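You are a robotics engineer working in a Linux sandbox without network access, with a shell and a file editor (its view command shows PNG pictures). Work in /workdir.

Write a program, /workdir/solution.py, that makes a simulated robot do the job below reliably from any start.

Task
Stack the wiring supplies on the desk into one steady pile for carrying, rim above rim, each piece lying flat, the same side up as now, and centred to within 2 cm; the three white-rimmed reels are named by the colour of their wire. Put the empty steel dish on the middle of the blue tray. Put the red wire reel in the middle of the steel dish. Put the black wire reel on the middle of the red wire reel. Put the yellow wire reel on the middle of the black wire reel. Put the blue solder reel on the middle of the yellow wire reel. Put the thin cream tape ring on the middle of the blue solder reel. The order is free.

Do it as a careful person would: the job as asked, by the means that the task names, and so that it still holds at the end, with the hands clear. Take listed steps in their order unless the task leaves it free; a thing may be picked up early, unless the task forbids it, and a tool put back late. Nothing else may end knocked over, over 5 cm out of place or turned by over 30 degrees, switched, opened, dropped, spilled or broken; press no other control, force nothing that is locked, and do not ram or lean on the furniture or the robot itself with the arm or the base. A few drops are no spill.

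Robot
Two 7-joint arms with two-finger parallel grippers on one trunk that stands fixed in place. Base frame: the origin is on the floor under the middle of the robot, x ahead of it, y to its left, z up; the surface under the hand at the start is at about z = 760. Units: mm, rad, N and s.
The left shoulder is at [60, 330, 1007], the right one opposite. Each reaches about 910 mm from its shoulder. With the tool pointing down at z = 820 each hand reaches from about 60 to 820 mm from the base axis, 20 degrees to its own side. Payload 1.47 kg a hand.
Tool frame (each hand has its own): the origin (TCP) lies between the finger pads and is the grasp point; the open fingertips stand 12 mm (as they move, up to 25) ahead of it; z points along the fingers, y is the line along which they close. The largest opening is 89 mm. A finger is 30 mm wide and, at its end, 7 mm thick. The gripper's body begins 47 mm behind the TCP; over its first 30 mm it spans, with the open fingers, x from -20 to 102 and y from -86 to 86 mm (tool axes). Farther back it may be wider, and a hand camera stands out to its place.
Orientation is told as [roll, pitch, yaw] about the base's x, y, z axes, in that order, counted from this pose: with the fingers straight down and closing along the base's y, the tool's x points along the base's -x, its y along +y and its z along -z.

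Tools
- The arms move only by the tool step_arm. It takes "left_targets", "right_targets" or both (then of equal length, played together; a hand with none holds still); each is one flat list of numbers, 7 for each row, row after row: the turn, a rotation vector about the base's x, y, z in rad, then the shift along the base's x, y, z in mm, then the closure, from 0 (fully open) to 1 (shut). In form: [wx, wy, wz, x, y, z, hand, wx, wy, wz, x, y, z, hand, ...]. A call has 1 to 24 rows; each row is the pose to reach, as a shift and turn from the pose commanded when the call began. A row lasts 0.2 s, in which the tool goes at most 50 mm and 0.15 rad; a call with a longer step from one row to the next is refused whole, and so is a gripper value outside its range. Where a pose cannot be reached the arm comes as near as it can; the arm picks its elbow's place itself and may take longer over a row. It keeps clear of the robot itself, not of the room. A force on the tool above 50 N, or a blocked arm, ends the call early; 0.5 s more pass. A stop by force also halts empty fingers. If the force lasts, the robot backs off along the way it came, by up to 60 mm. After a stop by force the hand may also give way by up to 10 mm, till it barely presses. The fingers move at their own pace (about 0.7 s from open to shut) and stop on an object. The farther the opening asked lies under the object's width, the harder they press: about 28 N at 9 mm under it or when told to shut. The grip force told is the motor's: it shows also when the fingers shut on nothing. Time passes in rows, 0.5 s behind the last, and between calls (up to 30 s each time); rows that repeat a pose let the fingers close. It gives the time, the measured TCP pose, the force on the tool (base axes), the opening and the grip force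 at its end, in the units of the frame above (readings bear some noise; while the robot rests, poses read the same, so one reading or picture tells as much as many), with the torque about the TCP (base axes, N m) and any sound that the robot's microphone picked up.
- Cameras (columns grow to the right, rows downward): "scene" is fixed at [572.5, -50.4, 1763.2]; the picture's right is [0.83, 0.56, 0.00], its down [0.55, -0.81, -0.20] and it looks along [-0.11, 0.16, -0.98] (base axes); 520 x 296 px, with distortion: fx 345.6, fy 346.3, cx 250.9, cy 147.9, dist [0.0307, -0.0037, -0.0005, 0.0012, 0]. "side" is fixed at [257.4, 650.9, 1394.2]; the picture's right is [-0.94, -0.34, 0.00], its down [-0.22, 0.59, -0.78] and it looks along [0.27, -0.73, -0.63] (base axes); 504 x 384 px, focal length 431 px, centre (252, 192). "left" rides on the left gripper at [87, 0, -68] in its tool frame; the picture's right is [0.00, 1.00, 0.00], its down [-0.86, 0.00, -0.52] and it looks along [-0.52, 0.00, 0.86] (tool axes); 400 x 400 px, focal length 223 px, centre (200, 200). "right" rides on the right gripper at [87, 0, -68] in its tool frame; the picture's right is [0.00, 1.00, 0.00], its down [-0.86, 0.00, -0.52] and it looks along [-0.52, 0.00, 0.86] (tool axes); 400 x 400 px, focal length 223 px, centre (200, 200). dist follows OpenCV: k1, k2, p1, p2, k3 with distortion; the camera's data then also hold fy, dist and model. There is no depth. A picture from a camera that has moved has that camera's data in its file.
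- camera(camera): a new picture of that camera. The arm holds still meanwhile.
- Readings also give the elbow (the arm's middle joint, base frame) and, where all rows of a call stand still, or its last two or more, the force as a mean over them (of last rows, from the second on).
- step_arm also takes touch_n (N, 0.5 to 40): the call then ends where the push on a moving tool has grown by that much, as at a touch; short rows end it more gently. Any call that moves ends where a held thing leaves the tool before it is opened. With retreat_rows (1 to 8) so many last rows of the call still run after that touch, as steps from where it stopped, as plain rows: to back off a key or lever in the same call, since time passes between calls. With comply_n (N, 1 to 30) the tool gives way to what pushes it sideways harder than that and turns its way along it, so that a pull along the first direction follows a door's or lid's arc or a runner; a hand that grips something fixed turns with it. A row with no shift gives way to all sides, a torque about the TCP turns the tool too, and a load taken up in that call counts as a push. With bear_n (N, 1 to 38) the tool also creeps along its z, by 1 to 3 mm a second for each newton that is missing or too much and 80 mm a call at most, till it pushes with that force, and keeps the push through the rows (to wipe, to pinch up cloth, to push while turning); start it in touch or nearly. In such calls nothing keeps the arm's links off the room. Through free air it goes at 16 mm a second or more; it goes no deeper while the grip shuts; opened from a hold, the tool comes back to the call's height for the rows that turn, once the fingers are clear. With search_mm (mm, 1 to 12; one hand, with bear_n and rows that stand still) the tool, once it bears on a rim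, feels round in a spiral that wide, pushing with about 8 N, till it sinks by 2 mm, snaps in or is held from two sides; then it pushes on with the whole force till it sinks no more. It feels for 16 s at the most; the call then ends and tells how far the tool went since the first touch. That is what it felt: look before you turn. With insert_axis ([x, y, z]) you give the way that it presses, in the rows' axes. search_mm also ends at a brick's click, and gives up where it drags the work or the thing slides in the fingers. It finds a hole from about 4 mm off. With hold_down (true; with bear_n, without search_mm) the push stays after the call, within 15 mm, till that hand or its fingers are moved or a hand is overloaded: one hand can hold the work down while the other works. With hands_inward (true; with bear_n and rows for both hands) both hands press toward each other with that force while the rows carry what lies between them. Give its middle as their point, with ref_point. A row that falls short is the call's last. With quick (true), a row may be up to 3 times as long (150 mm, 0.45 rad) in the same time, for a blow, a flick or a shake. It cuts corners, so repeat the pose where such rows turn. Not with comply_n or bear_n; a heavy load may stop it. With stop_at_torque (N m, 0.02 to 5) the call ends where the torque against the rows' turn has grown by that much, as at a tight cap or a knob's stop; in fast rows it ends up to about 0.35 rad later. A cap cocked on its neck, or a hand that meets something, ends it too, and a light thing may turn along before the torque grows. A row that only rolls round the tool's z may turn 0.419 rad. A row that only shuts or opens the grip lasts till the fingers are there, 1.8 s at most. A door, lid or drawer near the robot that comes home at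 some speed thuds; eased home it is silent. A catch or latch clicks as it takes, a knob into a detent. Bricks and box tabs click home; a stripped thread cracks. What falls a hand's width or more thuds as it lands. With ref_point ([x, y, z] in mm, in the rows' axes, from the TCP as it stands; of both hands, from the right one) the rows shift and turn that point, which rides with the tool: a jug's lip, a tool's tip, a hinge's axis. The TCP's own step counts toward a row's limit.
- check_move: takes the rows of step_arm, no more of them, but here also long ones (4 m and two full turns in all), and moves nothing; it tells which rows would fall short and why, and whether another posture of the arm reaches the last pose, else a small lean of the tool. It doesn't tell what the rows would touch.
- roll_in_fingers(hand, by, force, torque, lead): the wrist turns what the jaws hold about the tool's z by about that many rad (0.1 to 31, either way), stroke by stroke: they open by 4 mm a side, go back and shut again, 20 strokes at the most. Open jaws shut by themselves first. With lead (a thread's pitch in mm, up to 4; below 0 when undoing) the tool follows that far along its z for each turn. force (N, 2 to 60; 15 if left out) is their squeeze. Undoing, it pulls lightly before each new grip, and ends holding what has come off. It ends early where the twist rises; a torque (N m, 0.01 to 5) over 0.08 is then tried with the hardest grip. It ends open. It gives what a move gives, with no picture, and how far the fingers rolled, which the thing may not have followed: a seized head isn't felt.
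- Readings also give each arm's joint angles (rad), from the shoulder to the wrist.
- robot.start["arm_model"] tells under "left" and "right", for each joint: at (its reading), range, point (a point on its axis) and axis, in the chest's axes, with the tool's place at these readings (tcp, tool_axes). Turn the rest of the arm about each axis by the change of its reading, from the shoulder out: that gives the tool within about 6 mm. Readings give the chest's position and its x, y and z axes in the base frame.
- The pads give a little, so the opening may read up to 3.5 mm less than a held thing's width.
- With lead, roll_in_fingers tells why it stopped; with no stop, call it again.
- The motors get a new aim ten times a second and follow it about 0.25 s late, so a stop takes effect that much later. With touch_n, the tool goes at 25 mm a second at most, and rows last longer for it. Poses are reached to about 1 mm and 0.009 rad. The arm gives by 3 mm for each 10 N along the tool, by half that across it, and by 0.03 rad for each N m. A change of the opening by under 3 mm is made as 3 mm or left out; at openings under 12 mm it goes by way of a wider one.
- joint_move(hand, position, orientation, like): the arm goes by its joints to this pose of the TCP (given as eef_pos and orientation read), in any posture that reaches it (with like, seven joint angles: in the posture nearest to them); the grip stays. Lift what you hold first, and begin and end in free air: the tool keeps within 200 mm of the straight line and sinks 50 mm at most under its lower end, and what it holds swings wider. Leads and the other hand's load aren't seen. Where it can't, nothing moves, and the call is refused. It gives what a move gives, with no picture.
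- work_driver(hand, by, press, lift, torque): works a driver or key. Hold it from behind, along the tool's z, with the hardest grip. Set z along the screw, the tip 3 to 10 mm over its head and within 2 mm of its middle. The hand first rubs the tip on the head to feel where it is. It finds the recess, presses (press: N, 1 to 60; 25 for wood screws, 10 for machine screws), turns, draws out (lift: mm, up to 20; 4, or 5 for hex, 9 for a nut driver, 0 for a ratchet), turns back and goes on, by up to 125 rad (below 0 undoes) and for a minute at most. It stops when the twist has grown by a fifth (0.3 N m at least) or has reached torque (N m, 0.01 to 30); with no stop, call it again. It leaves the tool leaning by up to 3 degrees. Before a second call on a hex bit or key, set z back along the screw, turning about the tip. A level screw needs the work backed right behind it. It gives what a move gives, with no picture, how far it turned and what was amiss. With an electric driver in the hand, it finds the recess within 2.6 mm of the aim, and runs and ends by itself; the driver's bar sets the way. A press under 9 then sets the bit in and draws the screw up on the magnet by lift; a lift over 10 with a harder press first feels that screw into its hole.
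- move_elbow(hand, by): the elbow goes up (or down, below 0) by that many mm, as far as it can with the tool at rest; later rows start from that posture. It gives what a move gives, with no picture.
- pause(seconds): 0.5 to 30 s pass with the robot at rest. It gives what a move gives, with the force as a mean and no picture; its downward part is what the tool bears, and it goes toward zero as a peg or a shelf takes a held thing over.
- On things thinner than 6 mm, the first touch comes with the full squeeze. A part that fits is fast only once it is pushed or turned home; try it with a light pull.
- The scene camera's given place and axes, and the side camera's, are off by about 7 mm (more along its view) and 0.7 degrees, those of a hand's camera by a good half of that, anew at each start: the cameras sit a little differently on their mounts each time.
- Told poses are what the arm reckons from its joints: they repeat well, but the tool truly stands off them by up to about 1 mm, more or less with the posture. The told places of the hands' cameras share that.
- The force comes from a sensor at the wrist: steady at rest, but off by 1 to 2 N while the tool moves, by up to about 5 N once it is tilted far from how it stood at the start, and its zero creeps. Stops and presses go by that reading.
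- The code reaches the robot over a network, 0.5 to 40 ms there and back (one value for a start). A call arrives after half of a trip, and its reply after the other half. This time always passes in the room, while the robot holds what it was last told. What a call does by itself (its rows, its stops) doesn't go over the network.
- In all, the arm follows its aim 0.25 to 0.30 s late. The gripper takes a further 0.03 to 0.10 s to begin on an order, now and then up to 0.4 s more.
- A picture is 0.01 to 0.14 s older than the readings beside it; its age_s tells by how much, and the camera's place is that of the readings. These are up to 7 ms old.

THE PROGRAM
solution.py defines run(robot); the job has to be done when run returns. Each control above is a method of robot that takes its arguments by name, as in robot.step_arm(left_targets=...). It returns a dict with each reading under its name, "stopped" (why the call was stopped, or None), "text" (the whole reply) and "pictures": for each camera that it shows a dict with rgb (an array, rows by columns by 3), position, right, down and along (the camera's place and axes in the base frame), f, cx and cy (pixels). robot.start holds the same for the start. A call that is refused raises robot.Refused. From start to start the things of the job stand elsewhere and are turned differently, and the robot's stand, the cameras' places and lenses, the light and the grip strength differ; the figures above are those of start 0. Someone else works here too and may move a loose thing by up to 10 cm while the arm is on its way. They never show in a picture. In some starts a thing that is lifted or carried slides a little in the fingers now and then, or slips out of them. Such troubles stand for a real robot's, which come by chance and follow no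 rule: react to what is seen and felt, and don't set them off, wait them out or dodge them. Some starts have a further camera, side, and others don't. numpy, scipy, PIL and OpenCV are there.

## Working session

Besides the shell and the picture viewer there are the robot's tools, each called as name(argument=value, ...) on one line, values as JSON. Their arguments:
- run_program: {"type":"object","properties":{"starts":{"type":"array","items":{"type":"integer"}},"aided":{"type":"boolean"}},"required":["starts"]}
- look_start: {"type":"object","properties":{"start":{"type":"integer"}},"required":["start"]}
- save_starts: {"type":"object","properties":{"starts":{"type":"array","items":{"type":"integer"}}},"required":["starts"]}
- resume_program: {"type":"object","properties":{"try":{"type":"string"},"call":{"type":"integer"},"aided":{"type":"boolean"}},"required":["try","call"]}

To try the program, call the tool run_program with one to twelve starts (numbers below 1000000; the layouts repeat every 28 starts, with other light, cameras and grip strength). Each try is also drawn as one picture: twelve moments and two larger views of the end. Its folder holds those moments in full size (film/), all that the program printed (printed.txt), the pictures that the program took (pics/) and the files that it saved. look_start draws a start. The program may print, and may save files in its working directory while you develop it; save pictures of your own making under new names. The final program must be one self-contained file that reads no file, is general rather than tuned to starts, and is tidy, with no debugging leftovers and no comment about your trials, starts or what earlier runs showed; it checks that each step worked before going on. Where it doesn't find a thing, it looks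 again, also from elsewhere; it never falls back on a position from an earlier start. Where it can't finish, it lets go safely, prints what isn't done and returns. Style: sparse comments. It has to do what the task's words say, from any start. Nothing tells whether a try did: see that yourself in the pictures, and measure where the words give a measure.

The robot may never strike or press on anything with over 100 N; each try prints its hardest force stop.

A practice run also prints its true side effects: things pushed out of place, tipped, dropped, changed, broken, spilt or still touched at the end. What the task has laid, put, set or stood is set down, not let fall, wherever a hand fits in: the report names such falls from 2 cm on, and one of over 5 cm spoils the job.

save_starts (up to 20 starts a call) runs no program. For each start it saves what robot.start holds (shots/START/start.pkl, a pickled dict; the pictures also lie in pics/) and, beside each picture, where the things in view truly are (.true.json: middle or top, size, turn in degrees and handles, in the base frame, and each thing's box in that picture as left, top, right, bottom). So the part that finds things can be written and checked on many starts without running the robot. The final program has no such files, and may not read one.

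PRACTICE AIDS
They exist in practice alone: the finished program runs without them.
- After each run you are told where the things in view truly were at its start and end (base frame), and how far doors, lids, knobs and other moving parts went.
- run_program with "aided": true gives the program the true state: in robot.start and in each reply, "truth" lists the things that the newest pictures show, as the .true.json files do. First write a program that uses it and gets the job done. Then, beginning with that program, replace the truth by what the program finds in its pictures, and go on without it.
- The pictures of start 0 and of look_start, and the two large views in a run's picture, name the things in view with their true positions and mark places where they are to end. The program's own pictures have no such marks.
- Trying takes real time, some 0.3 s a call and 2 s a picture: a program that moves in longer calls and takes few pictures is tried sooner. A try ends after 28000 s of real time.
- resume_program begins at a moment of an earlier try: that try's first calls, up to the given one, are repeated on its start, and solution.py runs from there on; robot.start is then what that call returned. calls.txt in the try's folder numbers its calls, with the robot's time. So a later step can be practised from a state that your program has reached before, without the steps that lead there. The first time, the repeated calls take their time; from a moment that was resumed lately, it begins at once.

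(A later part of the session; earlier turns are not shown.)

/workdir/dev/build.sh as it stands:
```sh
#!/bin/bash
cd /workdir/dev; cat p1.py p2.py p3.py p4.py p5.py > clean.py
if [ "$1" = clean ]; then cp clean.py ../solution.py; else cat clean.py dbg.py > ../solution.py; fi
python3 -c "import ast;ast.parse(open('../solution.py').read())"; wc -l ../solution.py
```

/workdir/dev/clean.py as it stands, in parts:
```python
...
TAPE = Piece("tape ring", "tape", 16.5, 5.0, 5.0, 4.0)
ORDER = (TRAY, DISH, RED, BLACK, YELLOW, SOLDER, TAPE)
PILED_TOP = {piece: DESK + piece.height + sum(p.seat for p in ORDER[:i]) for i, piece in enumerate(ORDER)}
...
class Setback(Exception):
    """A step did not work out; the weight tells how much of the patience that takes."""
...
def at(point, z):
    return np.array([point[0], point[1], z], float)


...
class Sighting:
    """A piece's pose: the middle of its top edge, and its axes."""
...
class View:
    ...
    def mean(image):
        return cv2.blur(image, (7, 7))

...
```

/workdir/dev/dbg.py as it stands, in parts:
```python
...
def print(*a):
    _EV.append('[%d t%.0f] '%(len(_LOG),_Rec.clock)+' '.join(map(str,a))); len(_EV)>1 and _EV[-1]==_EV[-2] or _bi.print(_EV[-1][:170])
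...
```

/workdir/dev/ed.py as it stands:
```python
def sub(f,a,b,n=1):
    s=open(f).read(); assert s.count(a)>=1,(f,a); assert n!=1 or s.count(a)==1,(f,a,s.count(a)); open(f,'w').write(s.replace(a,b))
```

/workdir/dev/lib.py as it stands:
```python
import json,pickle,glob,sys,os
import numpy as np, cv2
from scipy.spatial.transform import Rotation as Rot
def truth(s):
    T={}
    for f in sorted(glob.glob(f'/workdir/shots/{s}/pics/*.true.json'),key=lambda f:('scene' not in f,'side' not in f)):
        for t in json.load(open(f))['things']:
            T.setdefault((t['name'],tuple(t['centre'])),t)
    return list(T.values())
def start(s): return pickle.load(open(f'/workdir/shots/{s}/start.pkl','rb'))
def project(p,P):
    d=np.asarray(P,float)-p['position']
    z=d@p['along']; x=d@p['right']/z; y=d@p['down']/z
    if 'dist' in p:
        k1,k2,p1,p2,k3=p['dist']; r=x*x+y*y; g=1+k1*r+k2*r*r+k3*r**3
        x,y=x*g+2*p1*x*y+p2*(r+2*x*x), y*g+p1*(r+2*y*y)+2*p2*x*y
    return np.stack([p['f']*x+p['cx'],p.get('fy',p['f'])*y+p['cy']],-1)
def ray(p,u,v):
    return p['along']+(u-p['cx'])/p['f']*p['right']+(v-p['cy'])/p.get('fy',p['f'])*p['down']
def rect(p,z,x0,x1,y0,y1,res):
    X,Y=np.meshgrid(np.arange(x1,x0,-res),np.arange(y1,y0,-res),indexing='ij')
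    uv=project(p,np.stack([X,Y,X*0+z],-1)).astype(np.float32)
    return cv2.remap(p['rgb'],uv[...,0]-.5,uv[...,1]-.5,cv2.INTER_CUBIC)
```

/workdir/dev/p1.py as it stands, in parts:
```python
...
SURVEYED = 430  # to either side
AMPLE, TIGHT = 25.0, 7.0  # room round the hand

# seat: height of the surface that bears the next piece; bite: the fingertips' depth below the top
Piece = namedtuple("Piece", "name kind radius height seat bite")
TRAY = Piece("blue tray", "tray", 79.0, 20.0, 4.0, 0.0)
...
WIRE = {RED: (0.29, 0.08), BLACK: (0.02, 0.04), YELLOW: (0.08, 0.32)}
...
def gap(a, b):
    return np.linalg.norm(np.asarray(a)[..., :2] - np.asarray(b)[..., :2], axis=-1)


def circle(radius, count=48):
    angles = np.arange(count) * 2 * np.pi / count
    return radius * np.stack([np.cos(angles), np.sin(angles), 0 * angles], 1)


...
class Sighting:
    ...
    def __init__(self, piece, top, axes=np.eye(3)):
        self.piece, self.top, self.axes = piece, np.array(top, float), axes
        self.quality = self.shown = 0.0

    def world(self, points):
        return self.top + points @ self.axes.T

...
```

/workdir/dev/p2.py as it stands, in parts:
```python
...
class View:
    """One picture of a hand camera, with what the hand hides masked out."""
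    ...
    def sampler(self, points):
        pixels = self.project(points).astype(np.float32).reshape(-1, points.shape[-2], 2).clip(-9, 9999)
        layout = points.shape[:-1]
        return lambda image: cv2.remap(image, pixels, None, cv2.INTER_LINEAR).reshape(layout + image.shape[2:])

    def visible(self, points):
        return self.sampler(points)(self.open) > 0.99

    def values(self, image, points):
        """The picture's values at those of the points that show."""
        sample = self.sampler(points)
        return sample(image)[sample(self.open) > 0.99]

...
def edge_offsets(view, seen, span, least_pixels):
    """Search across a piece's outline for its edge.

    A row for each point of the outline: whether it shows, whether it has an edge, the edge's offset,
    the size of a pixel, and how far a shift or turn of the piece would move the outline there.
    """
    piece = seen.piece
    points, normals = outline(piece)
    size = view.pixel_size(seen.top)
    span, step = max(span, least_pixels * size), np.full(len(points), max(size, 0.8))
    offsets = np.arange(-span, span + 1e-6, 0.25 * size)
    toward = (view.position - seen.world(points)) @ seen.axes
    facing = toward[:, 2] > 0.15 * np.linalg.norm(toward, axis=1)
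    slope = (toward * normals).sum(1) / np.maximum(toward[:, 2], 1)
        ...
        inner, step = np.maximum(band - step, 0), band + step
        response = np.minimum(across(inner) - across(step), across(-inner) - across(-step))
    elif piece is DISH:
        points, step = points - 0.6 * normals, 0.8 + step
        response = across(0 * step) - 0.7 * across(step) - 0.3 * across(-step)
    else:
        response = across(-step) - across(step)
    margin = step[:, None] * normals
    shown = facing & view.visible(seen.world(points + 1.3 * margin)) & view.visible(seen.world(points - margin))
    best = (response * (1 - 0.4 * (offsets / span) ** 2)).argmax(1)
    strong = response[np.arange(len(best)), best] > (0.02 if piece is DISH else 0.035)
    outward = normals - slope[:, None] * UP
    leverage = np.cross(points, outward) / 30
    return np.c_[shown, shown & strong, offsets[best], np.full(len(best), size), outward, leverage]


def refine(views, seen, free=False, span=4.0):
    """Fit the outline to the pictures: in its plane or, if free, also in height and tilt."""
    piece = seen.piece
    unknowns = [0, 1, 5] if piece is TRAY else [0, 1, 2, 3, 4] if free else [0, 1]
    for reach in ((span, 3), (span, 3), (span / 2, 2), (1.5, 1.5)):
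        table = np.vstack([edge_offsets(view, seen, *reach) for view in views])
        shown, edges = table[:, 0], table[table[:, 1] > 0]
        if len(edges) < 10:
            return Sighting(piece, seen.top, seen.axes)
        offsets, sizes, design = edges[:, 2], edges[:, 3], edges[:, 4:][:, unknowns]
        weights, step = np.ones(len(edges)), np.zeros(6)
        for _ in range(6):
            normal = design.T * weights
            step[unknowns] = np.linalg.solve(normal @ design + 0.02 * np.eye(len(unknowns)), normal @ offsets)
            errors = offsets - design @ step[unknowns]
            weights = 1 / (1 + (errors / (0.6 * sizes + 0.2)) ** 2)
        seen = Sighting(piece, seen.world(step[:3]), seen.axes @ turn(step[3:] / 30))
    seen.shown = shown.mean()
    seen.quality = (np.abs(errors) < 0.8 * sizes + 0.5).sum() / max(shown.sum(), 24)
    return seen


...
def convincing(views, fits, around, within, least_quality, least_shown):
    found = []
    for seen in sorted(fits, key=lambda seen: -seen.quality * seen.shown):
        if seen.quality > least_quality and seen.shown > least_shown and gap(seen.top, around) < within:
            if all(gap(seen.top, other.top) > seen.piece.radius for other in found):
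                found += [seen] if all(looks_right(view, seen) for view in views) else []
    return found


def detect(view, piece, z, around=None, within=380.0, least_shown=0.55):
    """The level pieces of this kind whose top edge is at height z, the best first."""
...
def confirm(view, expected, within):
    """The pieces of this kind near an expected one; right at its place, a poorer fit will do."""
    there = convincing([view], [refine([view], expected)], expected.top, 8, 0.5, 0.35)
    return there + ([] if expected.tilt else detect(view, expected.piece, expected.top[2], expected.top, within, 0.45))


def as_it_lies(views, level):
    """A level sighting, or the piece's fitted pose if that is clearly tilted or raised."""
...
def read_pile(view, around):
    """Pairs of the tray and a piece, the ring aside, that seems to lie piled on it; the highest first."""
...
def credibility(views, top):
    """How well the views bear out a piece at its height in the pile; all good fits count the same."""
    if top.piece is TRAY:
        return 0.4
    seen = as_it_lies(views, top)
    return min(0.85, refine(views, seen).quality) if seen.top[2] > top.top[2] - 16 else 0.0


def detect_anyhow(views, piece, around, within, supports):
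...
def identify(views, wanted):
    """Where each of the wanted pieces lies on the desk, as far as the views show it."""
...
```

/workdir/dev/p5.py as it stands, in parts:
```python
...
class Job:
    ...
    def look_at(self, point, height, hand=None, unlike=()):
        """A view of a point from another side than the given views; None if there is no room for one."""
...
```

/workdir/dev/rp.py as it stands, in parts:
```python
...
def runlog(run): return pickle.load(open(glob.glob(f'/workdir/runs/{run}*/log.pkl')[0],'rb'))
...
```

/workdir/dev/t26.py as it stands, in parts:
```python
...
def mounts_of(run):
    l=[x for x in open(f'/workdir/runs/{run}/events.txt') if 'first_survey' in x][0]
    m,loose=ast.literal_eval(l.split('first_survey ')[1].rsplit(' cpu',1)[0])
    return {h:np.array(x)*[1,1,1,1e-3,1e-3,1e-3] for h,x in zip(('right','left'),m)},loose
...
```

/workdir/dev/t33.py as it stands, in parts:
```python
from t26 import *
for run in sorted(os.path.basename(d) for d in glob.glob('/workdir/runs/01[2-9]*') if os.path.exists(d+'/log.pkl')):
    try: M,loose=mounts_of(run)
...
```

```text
truly, at the end (base frame, mm): steel dish middle [492.0, -73.0, 780.0], turned 165.0 degrees; parts tray middle [492.0, -74.0, 770.0], turned 80.0 degrees; wire reel middle [492.0, -74.0, 784.0], turned 148.0 degrees; wire reel middle [492.0, -74.0, 816.0], turned -63.0 degrees; wire reel middle [492.0, -75.0, 848.0], turned 130.0 degrees; solder reel middle [493.0, -75.0, 877.0], turned 48.0 degrees; tape roll middle [493.0, -76.0, 892.0], turned -149.0 degrees; microfibre cloth middle [447.0, -418.0, 761.0], its own corners [[548.0, -498.0, 761.0], [529.0, -322.0, 761.0], [352.0, -340.0, 761.0], [371.0, -516.0, 761.0]], 100% lying open; charging lead middle [517.0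, 281.0, 762.0]; video signal meter middle [540.0, 570.0, 992.0], turned 85.0 degrees; channel dial middle [565.0, 586.0, 985.0], turned to 0.0 degrees (shut 0.0, open 180.0)
truly, parts that move: channel dial turns from 0 (shut) to 180 (open) degrees: 0 at the start, 0 to 0 on the way, 0 at the end; flight stack case lid turns from 0 (shut) to 170 (open) degrees: -0 at the start, -0 to -0 on the way, -0 at the end; first drone motor bell turns from 0 (shut) to 360 (open) degrees: -0 at the start, -0 to -0 on the way, -0 at the end; second drone motor bell turns from 0 (shut) to 360 (open) degrees: 0 at the start, 0 to 0 on the way, 0 at the end
[199 t421] The pile is complete.
calls 199 pics 59 cpu 62 wall 465

start 131: the program ran to its end; ended at 363 s after 187 calls; force stops 0; side effects: none; picture: runs/023_start131/film.png
truly, at the start (base frame, mm): steel dish middle [398.0, 252.0, 776.0], turned 7.0 degrees; parts tray middle [430.0, 3.0, 770.0], turned -167.0 degrees; wire reel middle [563.0, -23.0, 776.0], turned 24.0 degrees; wire reel middle [425.0, -244.0, 776.0], turned 116.0 degrees; wire reel middle [589.0, -160.0, 776.0], turned -106.0 degrees; solder reel middle [323.0, -112.0, 773.0], turned 104.0 degrees; tape roll middle [754.0, 24.0, 762.0], turned -15.0 degrees; screen wipe middle [575.0, 150.0, 763.0], its own corners [[599.0, 134.0, 762.0], [596.0, 169.0, 762.0], [551.0, 166.0, 767.0], [555.0, 131.0, 771.0]], 100% lying open; screen wipe middle [578.0, 129.0, 762.0], its own corners [[618.0, 123.0, 760.0], [570.0, 168.0, 761.0], [540.0, 134.0, 771.0], [586.0, 89.0, 762.0]], 100% lying open; screen wipe middle [601.0, 121.0, 761.0], its own corners [[639.0, 108.0, 761.0], [628.0, 151.0, 760.0], [564.0, 134.0, 765.0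], [575.0, 91.0, 763.0]], 100% lying open; charging lead plug middle [548.0, 236.0, 763.0], turned -82.0 degrees; microfibre cloth middle [397.0, -418.0, 761.0], its own corners [[498.0, -498.0, 761.0], [479.0, -322.0, 761.0], [302.0, -340.0, 761.0], [321.0, -516.0, 761.0]], 100% lying open; charging lead middle [467.0, 281.0, 762.0]; lens protector pack middle [668.0, 254.0, 807.0], turned 105.0 degrees; suction cup middle [672.0, 127.0, 770.0], turned 90.0 degrees; phone charger middle [684.0, 192.0, 770.0], turned 88.0 degrees
truly, at the end (base frame, mm): steel dish middle [430.0, 4.0, 780.0], turned 48.0 degrees; parts tray middle [430.0, 3.0, 770.0], turned -167.0 degrees; wire reel middle [429.0, 5.0, 784.0], turned 56.0 degrees; wire reel middle [429.0, 3.0, 816.0], turned 146.0 degrees; wire reel middle [429.0, 4.0, 848.0], turned -85.0 degrees; solder reel middle [429.0, 4.0, 877.0], turned 103.0 degrees; tape roll middle [429.0, 4.0, 892.0], turned -26.0 degrees; microfibre cloth middle [397.0, -418.0, 761.0], its own corners [[498.0, -498.0, 761.0], [479.0, -322.0, 761.0], [302.0, -340.0, 761.0], [321.0, -516.0, 761.0]], 100% lying open; charging lead middle [467.0, 281.0, 762.0]; video signal meter middle [490.0, 570.0, 992.0], turned 85.0 degrees; channel dial middle [515.0, 586.0, 985.0], turned to 0.0 degrees (shut 0.0, open 180.0); charging lead plug middle [548.0, 236.0, 763.0], turned -82.0 degrees; screen protector sleeve middle [556.0, 375.0, 763.0], turned 85.0 degrees; lens film card middle [571.0, 330.0, 761.0], turned 75.0 degrees; screen protector sleeve middle [577.0, 378.0, 765.0], turned 84.0 degrees
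truly, parts that move: channel dial turns from 0 (shut) to 180 (open) degrees: 0 at the start, 0 to 0 on the way, 0 at the end; flight stack case lid turns from 0 (shut) to 170 (open) degrees: -0 at the start, -0 to -0 on the way, -0 at the end; first drone motor bell turns from 0 (shut) to 360 (open) degrees: -0 at the start, -0 to -0 on the way, -0 at the end; second drone motor bell turns from 0 (shut) to 360 (open) degrees: 0 at the start, 0 to 0 on the way, 0 at the end
[187 t363] The pile is complete.
calls 187 pics 57 cpu 40 wall 403

start 132: the program ran to its end; ended at 351 s after 185 calls; force stops 0; side effects: none; picture: runs/023_start132/film.png
truly, at the start (base frame, mm): steel dish middle [357.0, 258.0, 776.0], turned 120.0 degrees; parts tray middle [490.0, 30.0, 770.0], turned 90.0 degrees; wire reel middle [603.0, 91.0, 776.0], turned 68.0 degrees; wire reel middle [510.0, -116.0, 776.0], turned -82.0 degrees; wire reel middle [658.0, -85.0, 776.0], turned -47.0 degrees; solder reel middle [355.0, -15.0, 773.0], turned 101.0 degrees; tape roll middle [648.0, 253.0, 762.0], turned -110.0 degrees; charging lead middle [517.0, 331.0, 762.0]; screen wipe middle [625.0, 200.0, 763.0], its own corners [[649.0, 184.0, 762.0], [646.0, 219.0, 762.0], [601.0, 216.0, 767.0], [605.0, 181.0, 771.0]], 100% lying open; microfibre cloth middle [447.0, -368.0, 761.0], its own corners [[548.0, -448.0, 761.0], [529.0, -272.0, 761.0], [352.0, -290.0, 761.0], [371.0, -466.0, 761.0]], 100% lying open; charging lead plug middle [598.0, 286.0, 763.0], turned -82.0 degrees; screen wipe middle [628.0, 179.0, 762.0], its own corners [[668.0, 173.0, 760.0], [620.0, 218.0, 761.0], [590.0, 184.0, 771.0], [636.0, 139.0, 762.0]], 100% lying open; screen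 wipe middle [651.0, 171.0, 761.0], its own corners [[689.0, 158.0, 761.0], [678.0, 201.0, 760.0], [614.0, 184.0, 765.0], [625.0, 141.0, 763.0]], 100% lying open; lens film card middle [621.0, 380.0, 761.0], turned 75.0 degrees; lens protector pack middle [718.0, 304.0, 807.0], turned 105.0 degrees; suction cup middle [722.0, 177.0, 770.0], turned 90.0 degrees
truly, at the end (base frame, mm): steel dish middle [490.0, 30.0, 780.0], turned 99.0 degrees; parts tray middle [490.0, 30.0, 770.0], turned 90.0 degrees; wire reel middle [489.0, 29.0, 784.0], turned 39.0 degrees; wire reel middle [490.0, 29.0, 816.0], turned -73.0 degrees; wire reel middle [490.0, 29.0, 848.0], turned -26.0 degrees; solder reel middle [491.0, 29.0, 877.0], turned 91.0 degrees; tape roll middle [490.0, 30.0, 892.0], turned -171.0 degrees; microfibre cloth middle [447.0, -368.0, 761.0], its own corners [[548.0, -448.0, 761.0], [529.0, -272.0, 761.0], [352.0, -290.0, 761.0], [371.0, -466.0, 761.0]], 100% lying open; charging lead middle [517.0, 331.0, 762.0]; charging lead plug middle [598.0, 286.0, 763.0], turned -82.0 degrees
truly, parts that move: flight stack case lid turns from 0 (shut) to 170 (open) degrees: -0 at the start, -0 to -0 on the way, -0 at the end; first drone motor bell turns from 0 (shut) to 360 (open) degrees: -0 at the start, -0 to -0 on the way, -0 at the end; second drone motor bell turns from 0 (shut) to 360 (open) degrees: 0 at the start, 0 to 0 on the way, 0 at the end
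[185 t351] The pile is complete.
calls 185 pics 57 cpu 41 wall 390

start 133: the program ran to its end; ended at 379 s after 201 calls; force stops 0; side effects: none; picture: runs/023_start133/film.png
truly, at the start (base frame, mm): steel dish middle [288.0, 220.0, 776.0], turned -127.0 degrees; parts tray middle [293.0, -247.0, 770.0], turned -59.0 degrees; wire reel middle [554.0, -111.0, 776.0], turned -162.0 degrees; wire reel middle [443.0, -289.0, 776.0], turned -140.0 degrees; wire reel middle [588.0, -233.0, 776.0], turned -179.0 degrees; solder reel middle [258.0, -104.0, 773.0], turned 50.0 degrees; tape roll middle [674.0, -51.0, 762.0], turned 55.0 degrees; microfibre cloth middle [397.0, -518.0, 761.0], its own corners [[498.0, -598.0, 761.0], [479.0, -422.0, 761.0], [302.0, -440.0, 761.0], [321.0, -616.0, 761.0]], 100% lying open; charging lead middle [467.0, 181.0, 762.0]; screen wipe middle [599.0, -517.0, 761.0], its own corners [[624.0, -517.0, 763.0], [616.0, -497.0, 763.0], [574.0, -516.0, 761.0], [583.0, -536.0, 761.0]], 100% lying open; charging lead plug middle [548.0, 136.0, 763.0], turned -82.0 degrees; screen wipe middle [575.0, 50.0, 763.0], its own corners [[599.0, 33.0, 762.0], [596.0, 69.0, 762.0], [551.0, 66.0, 767.0], [555.0, 31.0, 771.0]], 100% lying open; screen wipe middle [578.0, 28.0, 762.0], its own corners [[618.0, 23.0, 760.0], [570.0, 68.0, 761.0], [540.0, 34.0, 771.0], [586.0, -11.0, 762.0]], 100% lying open; screen wipe middle [601.0, 21.0, 761.0], its own corners [[639.0, 8.0, 761.0], [628.0, 50.0, 760.0], [564.0, 33.0, 765.0], [575.0, -9.0, 763.0]], 100% lying open; lens film card middle [571.0, 229.0, 761.0], turned 75.0 degrees; lens protector pack middle [668.0, 154.0, 807.0], turned 105.0 degrees
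truly, at the end (base frame, mm): steel dish middle [294.0, -247.0, 780.0], turned -143.0 degrees; parts tray middle [293.0, -247.0, 770.0], turned -59.0 degrees; wire reel middle [296.0, -247.0, 784.0], turned 172.0 degrees; wire reel middle [297.0, -247.0, 816.0], turned -131.0 degrees; wire reel middle [298.0, -246.0, 848.0], turned -168.0 degrees; solder reel middle [299.0, -246.0, 877.0], turned 18.0 degrees; tape roll middle [298.0, -246.0, 892.0], turned 53.0 degrees; video signal meter middle [490.0, 470.0, 992.0], turned 85.0 degrees; channel dial middle [515.0, 486.0, 985.0], turned to 0.0 degrees (shut 0.0, open 180.0); charging lead middle [467.0, 181.0, 762.0]; microfibre cloth middle [397.0, -518.0, 761.0], its own corners [[498.0, -598.0, 761.0], [479.0, -422.0, 761.0], [302.0, -440.0, 761.0], [321.0, -616.0, 761.0]], 100% lying open; screen protector sleeve middle [556.0, 274.0, 763.0], turned 85.0 degrees; screen protector sleeve middle [577.0, 278.0, 765.0], turned 84.0 degrees; lens film card middle [571.0, 229.0, 761.0], turned 75.0 degrees
truly, parts that move: channel dial turns from 0 (shut) to 180 (open) degrees: 0 at the start, 0 to 0 on the way, 0 at the end; first drone motor bell turns from 0 (shut) to 360 (open) degrees: -0 at the start, -0 to -0 on the way, -0 at the end; second drone motor bell turns from 0 (shut) to 360 (open) degrees: 0 at the start, 0 to 0 on the way, 0 at the end; flight stack case lid turns from 0 (shut) to 170 (open) degrees: -0 at the start, -0 to -0 on the way, -0 at the end; throttle stick gimbal turns from -26 (shut) to 26 (open) degrees: -0 at the start, -0 to -0 on the way, -0 at the end; throttle stick turns from -26 (shut) to 26 (open) degrees: -26 at the start, -26 to -26 on the way, -26 at the end
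[95 t213] Setback: the red wire reel slipped out of the fingers
[201 t379] The pile is complete.
calls 201 pics 63 cpu 42 wall 422

start 134: the program ran to its end; ended at 356 s after 185 calls; force stops 0; side effects: none; picture: runs/023_start134/film.png
truly, at the start (base frame, mm): steel dish middle [388.0, 195.0, 776.0], turned 31.0 degrees; parts tray middle [429.0, -42.0, 770.0], turned 106.0 degrees; wire reel middle [547.0, 43.0, 776.0], turned 111.0 degrees; wire reel middle [419.0, -180.0, 776.0], turned 142.0 degrees; wire reel middle [628.0, -101.0, 776.0], turned -5.0 degrees; solder reel middle [286.0, -15.0, 773.0], turned -153.0 degrees; tape roll middle [458.0, 104.0, 762.0], turned -141.0 degrees; screen wipe middle [575.0, 150.0, 763.0], its own corners [[599.0, 134.0, 762.0], [596.0, 169.0, 762.0], [551.0, 166.0, 767.0], [555.0, 131.0, 771.0]], 100% lying open; screen wipe middle [578.0, 129.0, 762.0], its own corners [[618.0, 123.0, 760.0], [570.0, 168.0, 761.0], [540.0, 134.0, 771.0], [586.0, 89.0, 762.0]], 100% lying open; charging lead plug middle [548.0, 236.0, 763.0], turned -82.0 degrees; charging lead middle [467.0, 281.0, 762.0]; screen wipe middle [601.0, 121.0, 761.0], its own corners [[639.0, 108.0, 761.0], [628.0, 151.0, 760.0], [564.0, 134.0, 765.0], [575.0, 91.0, 763.0]], 100% lying open; lens protector pack middle [668.0, 254.0, 807.0], turned 105.0 degrees; suction cup middle [672.0, 127.0, 770.0], turned 90.0 degrees; lens film card middle [571.0, 330.0, 761.0], turned 75.0 degrees; phone charger middle [684.0, 192.0, 770.0], turned 88.0 degrees
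truly, at the end (base frame, mm): steel dish middle [429.0, -40.0, 780.0], turned 0.0 degrees; parts tray middle [429.0, -42.0, 770.0], turned 106.0 degrees; wire reel middle [430.0, -40.0, 784.0], turned 90.0 degrees; wire reel middle [430.0, -41.0, 816.0], turned -177.0 degrees; wire reel middle [430.0, -42.0, 848.0], turned 11.0 degrees; solder reel middle [430.0, -43.0, 877.0], turned -170.0 degrees; tape roll middle [429.0, -44.0, 892.0], turned -177.0 degrees; microfibre cloth middle [397.0, -418.0, 761.0], its own corners [[498.0, -498.0, 761.0], [479.0, -322.0, 761.0], [302.0, -340.0, 761.0], [321.0, -516.0, 761.0]], 100% lying open; charging lead middle [467.0, 281.0, 762.0]; charging lead plug middle [548.0, 236.0, 763.0], turned -82.0 degrees; screen protector sleeve middle [556.0, 375.0, 763.0], turned 85.0 degrees; lens film card middle [571.0, 330.0, 761.0], turned 75.0 degrees; screen protector sleeve middle [577.0, 378.0, 765.0], turned 84.0 degrees
truly, parts that move: flight stack case lid turns from 0 (shut) to 170 (open) degrees: -0 at the start, -0 to -0 on the way, -0 at the end; first drone motor bell turns from 0 (shut) to 360 (open) degrees: -0 at the start, -0 to -0 on the way, -0 at the end; second drone motor bell turns from 0 (shut) to 360 (open) degrees: 0 at the start, 0 to 0 on the way, 0 at the end
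[185 t356] The pile is complete.
calls 185 pics 57 cpu 39 wall 396

start 135: the program ran to its end; ended at 465 s after 232 calls; force stops 0; side effects: none; picture: runs/023_start135/film.png
truly, at the start (base frame, mm): steel dish middle [386.0, 153.0, 776.0], turned 31.0 degrees; parts tray middle [293.0, -177.0, 770.0], turned -99.0 degrees; wire reel middle [561.0, 27.0, 776.0], turned 26.0 degrees; wire reel middle [412.0, -180.0, 776.0], turned 36.0 degrees; wire reel middle [595.0, -114.0, 776.0], turned -108.0 degrees; solder reel middle [260.0, -5.0, 773.0], turned -132.0 degrees; tape roll middle [759.0, 35.0, 762.0], turned -149.0 degrees; microfibre cloth middle [397.0, -418.0, 761.0], its own corners [[498.0, -498.0, 761.0], [479.0, -322.0, 761.0], [302.0, -340.0, 761.0], [321.0, -516.0, 761.0]], 100% lying open; charging lead middle [467.0, 281.0, 762.0]; charging lead plug middle [548.0, 236.0, 763.0], turned -82.0 degrees; screen wipe middle [575.0, 150.0, 763.0], its own corners [[599.0, 134.0, 762.0], [596.0, 169.0, 762.0], [551.0, 166.0, 767.0], [555.0, 131.0, 771.0]], 100% lying open; screen wipe middle [578.0, 129.0, 762.0], its own corners [[618.0, 123.0, 760.0], [570.0, 168.0, 761.0], [540.0, 134.0, 771.0], [586.0, 89.0, 762.0]], 100% lying open; screen wipe middle [599.0, -416.0, 761.0], its own corners [[625.0, -417.0, 763.0], [616.0, -397.0, 763.0], [574.0, -416.0, 761.0], [583.0, -436.0, 761.0]], 100% lying open; screen wipe middle [601.0, 121.0, 761.0], its own corners [[639.0, 108.0, 761.0], [628.0, 151.0, 760.0], [564.0, 134.0, 765.0], [575.0, 91.0, 763.0]], 100% lying open; lens protector pack middle [668.0, 254.0, 807.0], turned 105.0 degrees; lens film card middle [571.0, 330.0, 761.0], turned 75.0 degrees
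truly, at the end (base frame, mm): steel dish middle [292.0, -177.0, 780.0], turned -12.0 degrees; parts tray middle [293.0, -177.0, 770.0], turned -99.0 degrees; wire reel middle [294.0, -178.0, 784.0], turned 14.0 degrees; wire reel middle [294.0, -178.0, 816.0], turned 47.0 degrees; wire reel middle [294.0, -178.0, 848.0], turned -98.0 degrees; solder reel middle [295.0, -178.0, 877.0], turned -157.0 degrees; tape roll middle [292.0, -174.0, 892.0], turned 164.0 degrees; microfibre cloth middle [397.0, -418.0, 761.0], its own corners [[498.0, -498.0, 761.0], [479.0, -322.0, 761.0], [302.0, -340.0, 761.0], [321.0, -516.0, 761.0]], 100% lying open; charging lead middle [467.0, 281.0, 762.0]; charging lead plug middle [548.0, 236.0, 763.0], turned -82.0 degrees; screen protector sleeve middle [556.0, 375.0, 763.0], turned 85.0 degrees; lens film card middle [571.0, 330.0, 761.0], turned 75.0 degrees; screen protector sleeve middle [577.0, 378.0, 765.0], turned 84.0 degrees
truly, parts that move: flight stack case lid turns from 0 (shut) to 170 (open) degrees: -0 at the start, -0 to -0 on the way, -0 at the end; second drone motor bell turns from 0 (shut) to 360 (open) degrees: 0 at the start, 0 to 0 on the way, 0 at the end; first drone motor bell turns from 0 (shut) to 360 (open) degrees: -0 at the start, -0 to -0 on the way, -0 at the end
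[88 t188] Setback: the red wire reel slipped out of the fingers
[112 t240] Setback: the red wire reel slipped out of the fingers
[232 t465] The pile is complete.
calls 232 pics 68 cpu 46 wall 450
```

```bash
cd /workdir; awk -F'[][ ]' '$2>=100 && $2<=222' runs/023_start125/events.txt | grep -v "route" | cut -c1-200 | head -60; cd dev; python3 rp.py 023_start125 124-146 4 0.9
```

```text
[102 t218] recognise ('black wire reel', 1, ([463.7, -197.9, 792.0], 0.0, 97.2, 100.0)) cpu0.0
[104 t221] feel (False, 'goal', [463.7, -197.9, 787.9, -60.0, -0.0, 0.0], 'short', [0.7, -0.0, 0.8]) cpu0.0
[106 t224] pick ('black wire reel', [(64.0, [463.7, -198.1, 796.6, -60.4, -0.1, 0.3])]) cpu0.1
[106 t224] plan_setting [443.5, -70.5, 828.9, -20.0, -0.1, 0.0] cpu0.0
[107 t224] measure_load ([0.4, 0.0, -3.1], 'tilt', 0.2) cpu0.1
[107 t224] plan_lookout ([90.0, 0.0, 0.0], 'hazard', 0.0) cpu0.2
[109 t229] measure_load ([0.4, 0.6, -3.1], 'tilt', 0.4) cpu0.1
[111 t231] measure_load ([0.4, 0.6, -3.1], 'tilt', 0.4) cpu0.1
[112 t233]    stop: stopped in row 9 (right hand): the force on the tool changed by as much as was asked; the commanded pose now lies on the row's line, as far along as t
[113 t234] feel (True, 'goal', [443.6, -72.0, 797.9, -20.0, 0.1, 0.0], 'short', [0.1, 0.4, 30.9]) cpu0.0
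[117 t239] stack ([443.5, -71.5, 800.0], ('black wire reel', [442.9, -71.4, 832.0])) cpu0.1
[117 t239] plan_grasp ('yellow wire reel', 'right', [639.0, -172.9, 787.9, -30.0, -0.0, 0.0], 25.0) cpu0.0
[120 t244] recognise ('yellow wire reel', 1, ([638.5, -174.4, 792.0], 0.0, 95.8, 100.0)) cpu0.0
[122 t248] feel (False, 'goal', [638.5, -174.4, 787.9, -30.0, -0.0, 0.0], 'short', [0.6, 0.0, -0.7]) cpu0.0
[124 t251] pick ('yellow wire reel', [(62.4, [638.6, -174.3, 795.5, -29.6, -0.2, 0.2])]) cpu0.1
[124 t251] plan_setting [443.3, -71.4, 859.9, -20.0, -0.2, 0.0] cpu0.0
[125 t251] measure_load ([0.4, 0.0, -4.1], 'tilt', 0.1) cpu0.1
[125 t251] plan_lookout ([90.0, 0.0, 0.0], 'hazard', 0.0) cpu0.2
[127 t255] measure_load ([0.4, 0.0, -4.1], 'tilt', 0.1) cpu0.1
[129 t257] measure_load ([0.4, 0.1, -4.1], 'tilt', 0.1) cpu0.1
[130 t260]    stop: stopped in row 9 (right hand): the force on the tool changed by as much as was asked; the commanded pose now lies on the row's line, as far along as t
[131 t261] feel (True, 'goal', [444.4, -71.7, 828.9, -20.3, -0.2, 0.0], 'short', [0.2, -0.0, 31.2]) cpu0.0
[135 t266] stack ([444.1, -71.6, 832.0], None) cpu0.1
[135 t266] Setback: the yellow wire reel doesn't lie flat on the middle of the black wire reel
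[138 t270] recount (1, [440.5, -69.4, 780.0], [440.5, -69.4, 780.0]) cpu0.4
[142 t276] recognise ('steel dish', 2, None) cpu0.0
[144 t281] recognise ('steel dish', 2, None) cpu0.0
[144 t281] recognise ('steel dish', 2, None) cpu0.0
[144 t281] recognise ('steel dish', 1, None) cpu0.0
[144 t281] recognise ('steel dish', 1, ([442.2, -70.1, 792.0], 0.0, 65.3, 100.0)) cpu0.0
[144 t281] plan_grasp ('steel dish', 'right', [442.2, -70.1, 793.0, -20.0, -0.0, 0.0], 25.0) cpu0.0
[146 t290] recognise ('steel dish', 1, None) cpu0.0
[146 t290] Setback: the steel dish is not where it was
[150 t296] recognise ('steel dish', 2, None) cpu0.0
[152 t302] recognise ('steel dish', 2, None) cpu0.0
[152 t302] recognise ('steel dish', 2, None) cpu0.0
[152 t302] recognise ('steel dish', 1, None) cpu0.0
[152 t302] recognise ('steel dish', 1, None) cpu0.0
[152 t302] recognise ('steel dish', 1, ([442.3, -70.0, 792.0], 0.0, 65.3, 100.0)) cpu0.0
[152 t302] plan_grasp ('steel dish', 'right', [442.3, -70.0, 793.0, 0.0, -0.0, 0.0], 25.0) cpu0.0
[154 t310] recognise ('steel dish', 1, None) cpu0.0
[154 t310] Setback: the steel dish is not where it was
[158 t317] recognise ('steel dish', 2, None) cpu0.0
[160 t322] recognise ('steel dish', 2, None) cpu0.0
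[160 t322] recognise ('steel dish', 2, None) cpu0.0
[160 t322] recognise ('steel dish', 1, None) cpu0.0
[160 t322] recognise ('steel dish', 1, None) cpu0.0
[160 t322] recognise ('steel dish', 1, None) cpu0.0
[211 t414] plan_grasp ('steel dish', 'left', [441.8, -70.5, 793.0, 0.0, -0.0, 0.0], 25.0) cpu0.0
[214 t425] recognise ('steel dish', 1, ([443.1, -69.4, 792.0], 0.0, 54.2, 100.0)) cpu0.0
[216 t428]    stop: stopped in row 2 (left hand): the force on the tool changed by as much as was asked; the commanded pose now lies on the row's line, as far along as th
[216 t428] feel (True, 'goal', [443.1, -69.4, 793.0, 0.0, -0.0, 0.0], 'short', [-0.1, -0.2, 24.9]) cpu0.0
[217 t429] Setback: the fingers missed the steel dish
```

View /workdir/dev/o.png

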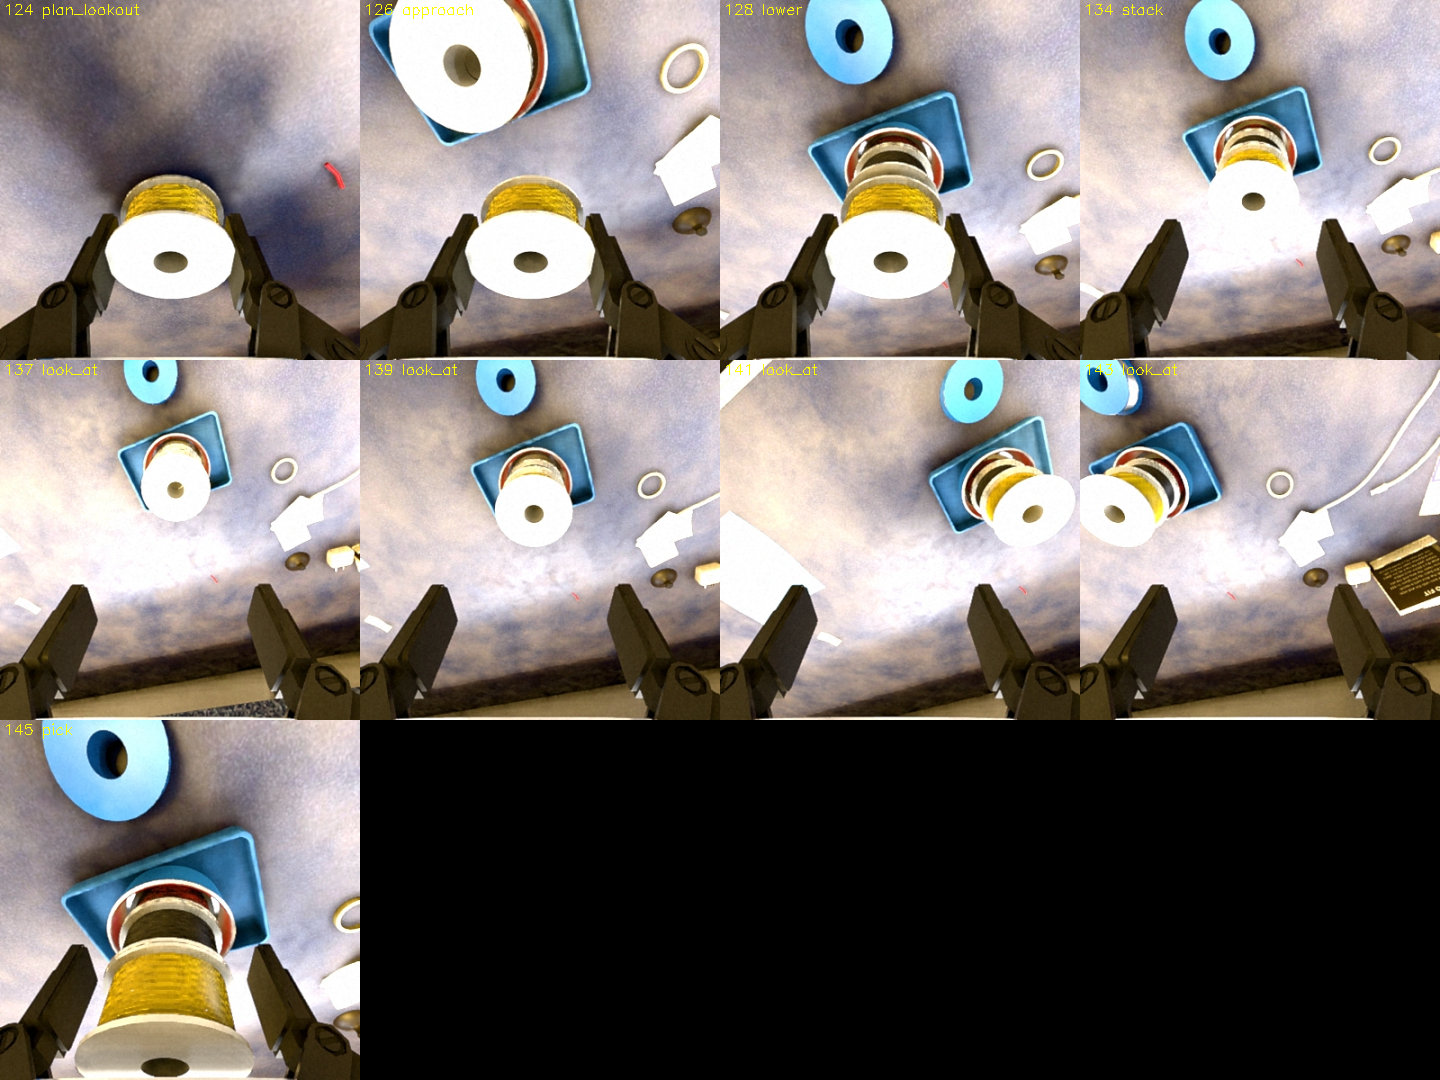

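```bash
cd /workdir/dev; cp p?.py bak3/; python3 - <<'E'
from ed import sub
sub('p1.py','''        self.quality = self.shown = 0.0
''','''        self.quality = self.shown = self.glare = 0.0
''')
sub('p2.py','''    A row for each point of the outline: whether it shows, whether it has an edge, the edge's offset,
    the size of a pixel, and how far a shift or turn of the piece would move the outline there.
''','''    A row for each point of the outline: whether it shows, has an edge or is lost in glare, the edge's offset,
    the size of a pixel, and how far a shift or turn of the piece would move the outline there.
''')
sub('p2.py','''    shown = facing & view.visible(seen.world(points + 1.3 * margin)) & view.visible(seen.world(points - margin))
''','''    outside = seen.world(points + 1.3 * margin)
    shown = facing & view.visible(outside) & view.visible(seen.world(points - margin))
''')
sub('p2.py','''    leverage = np.cross(points, outward) / 30
    return np.c_[shown, shown & strong, offsets[best], np.full(len(best), size), outward, leverage]
''','''    glare = shown & ~strong & (view.sampler(outside)(view.pale) > 0.94) & (piece in WIRE)
    leverage = np.cross(points, outward) / 30
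    return np.c_[shown, shown & strong, glare, offsets[best], np.full(len(best), size), outward, leverage]
''')
sub('p2.py','''        offsets, sizes, design = edges[:, 2], edges[:, 3], edges[:, 4:][:, unknowns]
''','''        offsets, sizes, design = edges[:, 3], edges[:, 4], edges[:, 5:][:, unknowns]
''')
sub('p2.py','''    seen.shown = shown.mean()
''','''    seen.shown, seen.glare = shown.mean(), min(0.4, table[:, 2].sum() / shown.sum())
''')
sub('p2.py','''        if seen.quality > least_quality and seen.shown > least_shown and gap(seen.top, around) < within:
''','''        good = seen.quality > least_quality * (1 - seen.glare) and seen.shown > least_shown
        if good and gap(seen.top, around) < within:
''')
sub('p2.py','''    if top.piece is TRAY:
        return 0.4
    seen = as_it_lies(views, top)
    return min(0.85, refine(views, seen).quality) if seen.top[2] > top.top[2] - 16 else 0.0
''','''    if top.piece is TRAY:
        floor = np.hstack([view.values(view.blue, top.seat + np.vstack([circle(8), circle(22)])) for view in views])
        return CREDIBLE if len(floor) and np.percentile(floor, 10) > 0.08 else 0.0
    seen = refine(views, as_it_lies(views, top))
    return min(CREDIBLE, seen.quality / (1 - seen.glare)) if seen.top[2] > top.top[2] - 16 else 0.0
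''')
sub('p1.py','''AMPLE, TIGHT = 25.0, 7.0  # room round the hand
''','''AMPLE, TIGHT = 25.0, 7.0  # room round the hand
CREDIBLE = 0.85  # share of an outline that fits
''')
E
sed -n '/def recount/,/# picking/p' p5.py; cat t26.py | head -30
```

```text
    def recount(self, hand=None):
        """Look at the pile from above to see where it stands and how far it is built."""
        place = self.pile[0].top
        view = self.look_at(at(place, self.pile[-1].top[2]), 220, hand)
        if not view:
            raise Setback("there is no room to look at the pile")
        views, readings = [view], list(read_pile(view, place))
        if not readings:
            self.last_seen.update({seen.piece: place for seen in self.pile})
            self.pile = []
            raise Setback("the tray is not where it was")
        tray, top = readings[0]
        if top.piece is not TRAY:
            views += filter(None, [self.look_at(top.top, 170, hand, unlike=views)])
            tray, top = max(readings, key=lambda reading: credibility(views, reading[1]))
        offsets = {seen.piece: seen.top - place for seen in self.pile}
        pile = [tray] + [Sighting(piece, at(tray.top + offsets.get(piece, 0), PILED_TOP[piece]))
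                         for piece in ORDER[1:ORDER.index(top.piece)]]
        if top.piece is not TRAY:
            rings = [ring for each in views if top.piece is SOLDER
                     for ring in detect(each, TAPE, PILED_TOP[TAPE], top.top, 30)]
            for seen in [as_it_lies(views, top), *rings[:1]]:
                self.loose[seen.piece] = seen
                if not lies_on(seen, pile[-1]):
                    break
                pile.append(seen)
        self.last_seen.update({seen.piece: place for seen in self.pile[len(pile):]})
        self.loose = {piece: seen for piece, seen in self.loose.items() if piece not in ORDER[:len(pile)]}
        self.pile, self.pile_in_doubt = pile, False

    # picking up
from rp import *
import re,ast
def truth(run):
    return None
runs=sorted(os.path.basename(d) for d in glob.glob('/workdir/runs/01[456]*'))
def mounts_of(run):
    l=[x for x in open(f'/workdir/runs/{run}/events.txt') if 'first_survey' in x][0]
    m,loose=ast.literal_eval(l.split('first_survey ')[1].rsplit(' cpu',1)[0])
    return {h:np.array(x)*[1,1,1,1e-3,1e-3,1e-3] for h,x in zip(('right','left'),m)},loose
if __name__=='__main__':
  for run in runs:
    M,loose=mounts_of(run); V=views(run,M); out={'right':[],'left':[]}
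    for i,v in V.items():
        if v.tag!='pick': continue
        for p in (RED,SOLDER):
            for s in detect(v,p,DESK+p.height,v.pose[:3],15)[:1]:
                f=refine([v],s,True); out[v.hand].append('%s%.1f(%.0f)'%(p.kind[0],f.top[2]-s.top[2],f.tilt))
    print(run[4:],*[f"{h[0]} {(M[h]*[1,1,1,1e3,1e3,1e3])[:3]} {' '.join(out[h])} |" for h in out])
```

```bash
cd /workdir/dev; python3 - <<'E'
from ed import sub
sub('p2.py','''        return CREDIBLE if len(floor) and np.percentile(floor, 10) > 0.08 else 0.0
''','''        bare = len(floor) and np.percentile(floor, 10) > 0.08
        return CREDIBLE if bare else 0.4
''')
s=open('p5.py').read()
a=s.index('    def recount(self'); b=s.index('        offsets = {seen.piece: seen.top - place')
s=s[:a]+'''    def inspect_pile(self, hand):
        """Look at the pile from one side after another, till the views bear out a tray and a top piece."""
        place, level = self.pile[0].top, self.pile[-1].top[2]
        views, readings, tray, top = [], [], None, None
        for height in (220, 170, 220, 260):
            aim = at(top.top, max(level, top.top[2])) if top else at(place, level)
            view = self.look_at(aim, height, hand, unlike=views)
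            if not view:
                continue
            views.append(view)
            readings = sorted([*readings, *read_pile(view, place)], key=lambda reading: -reading[1].top[2])
            if readings:
                tray, top = max(readings, key=lambda reading: credibility(views, reading[1]))
                if credibility(views, top) == CREDIBLE and (len(views) > 1 or top.piece is TRAY):
                    break
        if not views:
            raise Setback("there is no room to look at the pile")
        return views, tray, top

    def recount(self, hand):
        """See where the pile stands and how far it is built."""
        place = self.pile[0].top
        views, tray, top = self.inspect_pile(hand)
        if not tray:
            self.last_seen.update({seen.piece: place for seen in self.pile})
            self.pile = []
            raise Setback("the tray is not where it was")
'''+s[b:]
open('p5.py','w').write(s)
E
./build.sh; cat > t34.py <<'E'
from t26 import *
runs=sorted(os.path.basename(d) for d in glob.glob('/workdir/runs/02[0-9]*')+glob.glob('/workdir/runs/01[78]*') if os.path.exists(d+'/log.pkl'))
for run in runs:
    try: M,loose=mounts_of(run)
    except Exception: continue
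    V=views(run,M); o=[]
    for l in open(f'/workdir/runs/{run}/events.txt'):
        if '] recount' in l:
            i=int(l[1:].split()[0])-1; n,tray,top=ast.literal_eval(l.split('recount ')[1].rsplit(' cpu',1)[0])
            ids=[k for k in V if i-6<=k<=i and V[k].tag=='look_at'][-(1 if n==1 else 2):]
            if run=='023_start125' and i==137: ids=[137,141]
            if not ids: continue
            vs=[V[k] for k in ids]; R=sorted([r for v in vs for r in read_pile(v,np.array(tray))],key=lambda r:-r[1].top[2])
            t=max(R,key=lambda r:credibility(vs,r[1]))[1]; m=ORDER.index(t.piece)+1; c=credibility(vs,t)
            if m==1:
                fl=vs[0].values(vs[0].blue,t.seat+np.vstack([circle(8),circle(22)])); o.append('T%.2f'%np.percentile(fl,10))
            elif m==min(n,6) and c==CREDIBLE: o.append('%d'%n+''.join(' (hi %.2f)'%credibility(vs,r[1]) for r in R if r[1].top[2]>t.top[2]))
            else: o.append('%d->%d:[%s]'%(n,m,'; '.join('%s %.2f g%.2f'%(t.piece.name[:3]+t.piece.name[4],credibility(vs,t),t.glare) for _,t in R)))
    print(run[2:].replace('_start','/'),*o,end=' | ',flush=True)
E
timeout 570 python3 t34.py
```

```text
1410 ../solution.py
7/83 T0.01 7 7 | 8/78 T0.20 4 7 7 | 0/78 5 7 | 1/100 T0.22 7 | 1/104 T0.16 7 | 1/105 T0.21 7 | 1/84 T0.20 7 | 1/85 T0.23 7 | 1/89 T0.19 7 | 1/91 T0.21 7 | 1/95 T0.21 2 7 | 1/96 T0.20 7 | 1/97 T0.22 7 | 2/112 T0.21 7 | 2/113 T0.21 7 | 2/114 T0.23 4 (hi 0.00) 7 | 2/115 T0.21 7 | 2/116 T0.20 7 | 2/117 T0.20 5 7 | 2/118 T0.24 7 | 2/119 T0.22 3 7 | 2/120 T0.19 4 7 | 2/121 T0.20 7 | 2/122 T0.17 7 | 2/123 T0.22 7 | 3/124 T0.21 7 | 3/125 T0.15 1->5:[yelo 0.85 g0.35; yelo 0.85 g0.28; stel 0.62 g0.00; blu  0.40 g0.00; blu  0.40 g0.00] | 3/126 T0.22 7 | 3/127 T0.21 7 | 3/128 T0.21 7 | 3/129 T0.22 4 5 7 | 3/130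 T0.22 7 | 3/131 T0.18 7 | 3/132 T0.17 7 | 3/133 T0.24 2 7 | 3/134 T0.20 7 | 3/135 T0.23 2 2 7 | 
```

```bash
cd /workdir/dev; cat > t35.py <<'E'
from t26 import *
import sys
BY={p.name:p for p in ORDER}
def gviews(run,M,g):
    st,L,V=runlog(run); out={}
    for i,tag,h,pose,w in V[:75]:
        p=dict(L[i][2]['pictures'][h]); p['rgb']=(p['rgb']*g).clip(0,255).astype(np.uint8)
        v=View(p,pose,w,M[h]); v.tag=tag; v.hand=h; out[i]=v
    return out
g=float(sys.argv[1]); runs=sorted(os.path.basename(d) for pat in sys.argv[2:] for d in glob.glob('/workdir/runs/'+pat) if os.path.exists(d+'/log.pkl'))
for run in runs:
    M,loose=mounts_of(run); V=gviews(run,M,g); o=[]
    T=[v for v in V.values() if v.tag=='tour'][:24]
    o.append('b%.0f'%np.median([np.median(v.rgb[:250,:,0]) for v in T]))
    F=identify(T,ORDER)
    for n,xy in loose.items():
        if BY[n] not in F: o.append('MISS '+n)
        elif gap(F[BY[n]].top,xy)>3: o.append('OFF %s %.0f'%(n,gap(F[BY[n]].top,xy)))
    for l in open(f'/workdir/runs/{run}/events.txt'):
        i=int(l[1:].split()[0])-1 if l.startswith('[') else -1
        if i not in V: continue
        if '] recognise' in l and V[i].tag=='pick':
            n,_,r=ast.literal_eval(l.split('recognise ')[1].rsplit(' cpu',1)[0])
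            if r and not r[1]:
                c=confirm(V[i],Sighting(BY[n],r[0]),120)
                if not c or gap(c[0].top,r[0])>2: o.append('pick%d %s'%(i,n[:7]))
        if '] stack' in l:
            s,r=ast.literal_eval(l.split('stack ')[1].rsplit(' cpu',1)[0])
            if run=='023_start125' and not r: r=('yellow wire reel',[444.1,-71.6,864])
            if r:
                c=confirm(V[i],Sighting(BY[r[0]],r[1]),45)
                if not c or gap(c[0].top,r[1])>2.5 or as_it_lies([V[i]],c[0]).tilt: o.append('stack%d %s %s'%(i,r[0][:7],c and (round(float(gap(c[0].top,r[1]))),round(as_it_lies([V[i]],c[0]).tilt))))
        if '] recount' in l:
            n,tray,top=ast.literal_eval(l.split('recount ')[1].rsplit(' cpu',1)[0])
            ids=[k for k in V if i-6<=k<=i and V[k].tag=='look_at'][-(1 if n==1 else 2):]
            vs=[V[k] for k in ids]; R=sorted([r for v in vs for r in read_pile(v,np.array(tray))],key=lambda r:-r[1].top[2])
            if not R: o.append('rc%d none'%i); continue
            t=max(R,key=lambda r:credibility(vs,r[1]))[1]; m=ORDER.index(t.piece)+1; c=credibility(vs,t)
            if m==6: m+=any(detect(v,TAPE,PILED_TOP[TAPE],t.top,30) for v in vs)
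            if m!=n or c<CREDIBLE: o.append('rc%d %d->%d c%.2f'%(i,n,m,c))
    print(run[2:].replace('_start','/'),*o,end=' | ',flush=True)
E
(timeout 560 python3 t35.py 1.0 '023*' '022*' > a.txt 2>&1 &) ; timeout 560 python3 t35.py 1.5 '023*' '022*' > b.txt 2>&1; sleep 5; cat a.txt; echo; echo; cat b.txt
```

```text
2/112 b89 | 2/113 b103 | 2/114 b80 | 2/115 b66 | 2/116 b78 | 2/117 b80 | 2/118 b90 | 2/119 b65 | 2/120 b98 | 2/121 b90 | 2/122 b76 | 2/123 b87 | 3/124 b87 | 3/125 b128 rc137 1->5 c0.85 | 3/126 b98 | 3/127 b87 | 3/128 b103 | 3/129 b64 | 3/130 b84 | 3/131 b70 | 3/132 b78 | 3/133 b74 | 3/134 b80 | 3/135 b72 | 

2/112 b134 | 2/113 b154 | 2/114 b120 | 2/115 b98 | 2/116 b116 | 2/117 b120 | 2/118 b135 | 2/119 b97 | 2/120 b146 rc133 4->2 c0.85 | 2/121 b136 | 2/122 b114 | 2/123 b130 | 3/124 b130 | 3/125 b192 rc58 1->1 c0.40 pick83 red wir stack134 yellow  [] rc137 none | 3/126 b148 | 3/127 b130 | 3/128 b154 | 3/129 b96 | 3/130 b126 | 3/131 b104 | 3/132 b117 | 3/133 b110 | 3/134 b119 | 3/135 b107 | 
```

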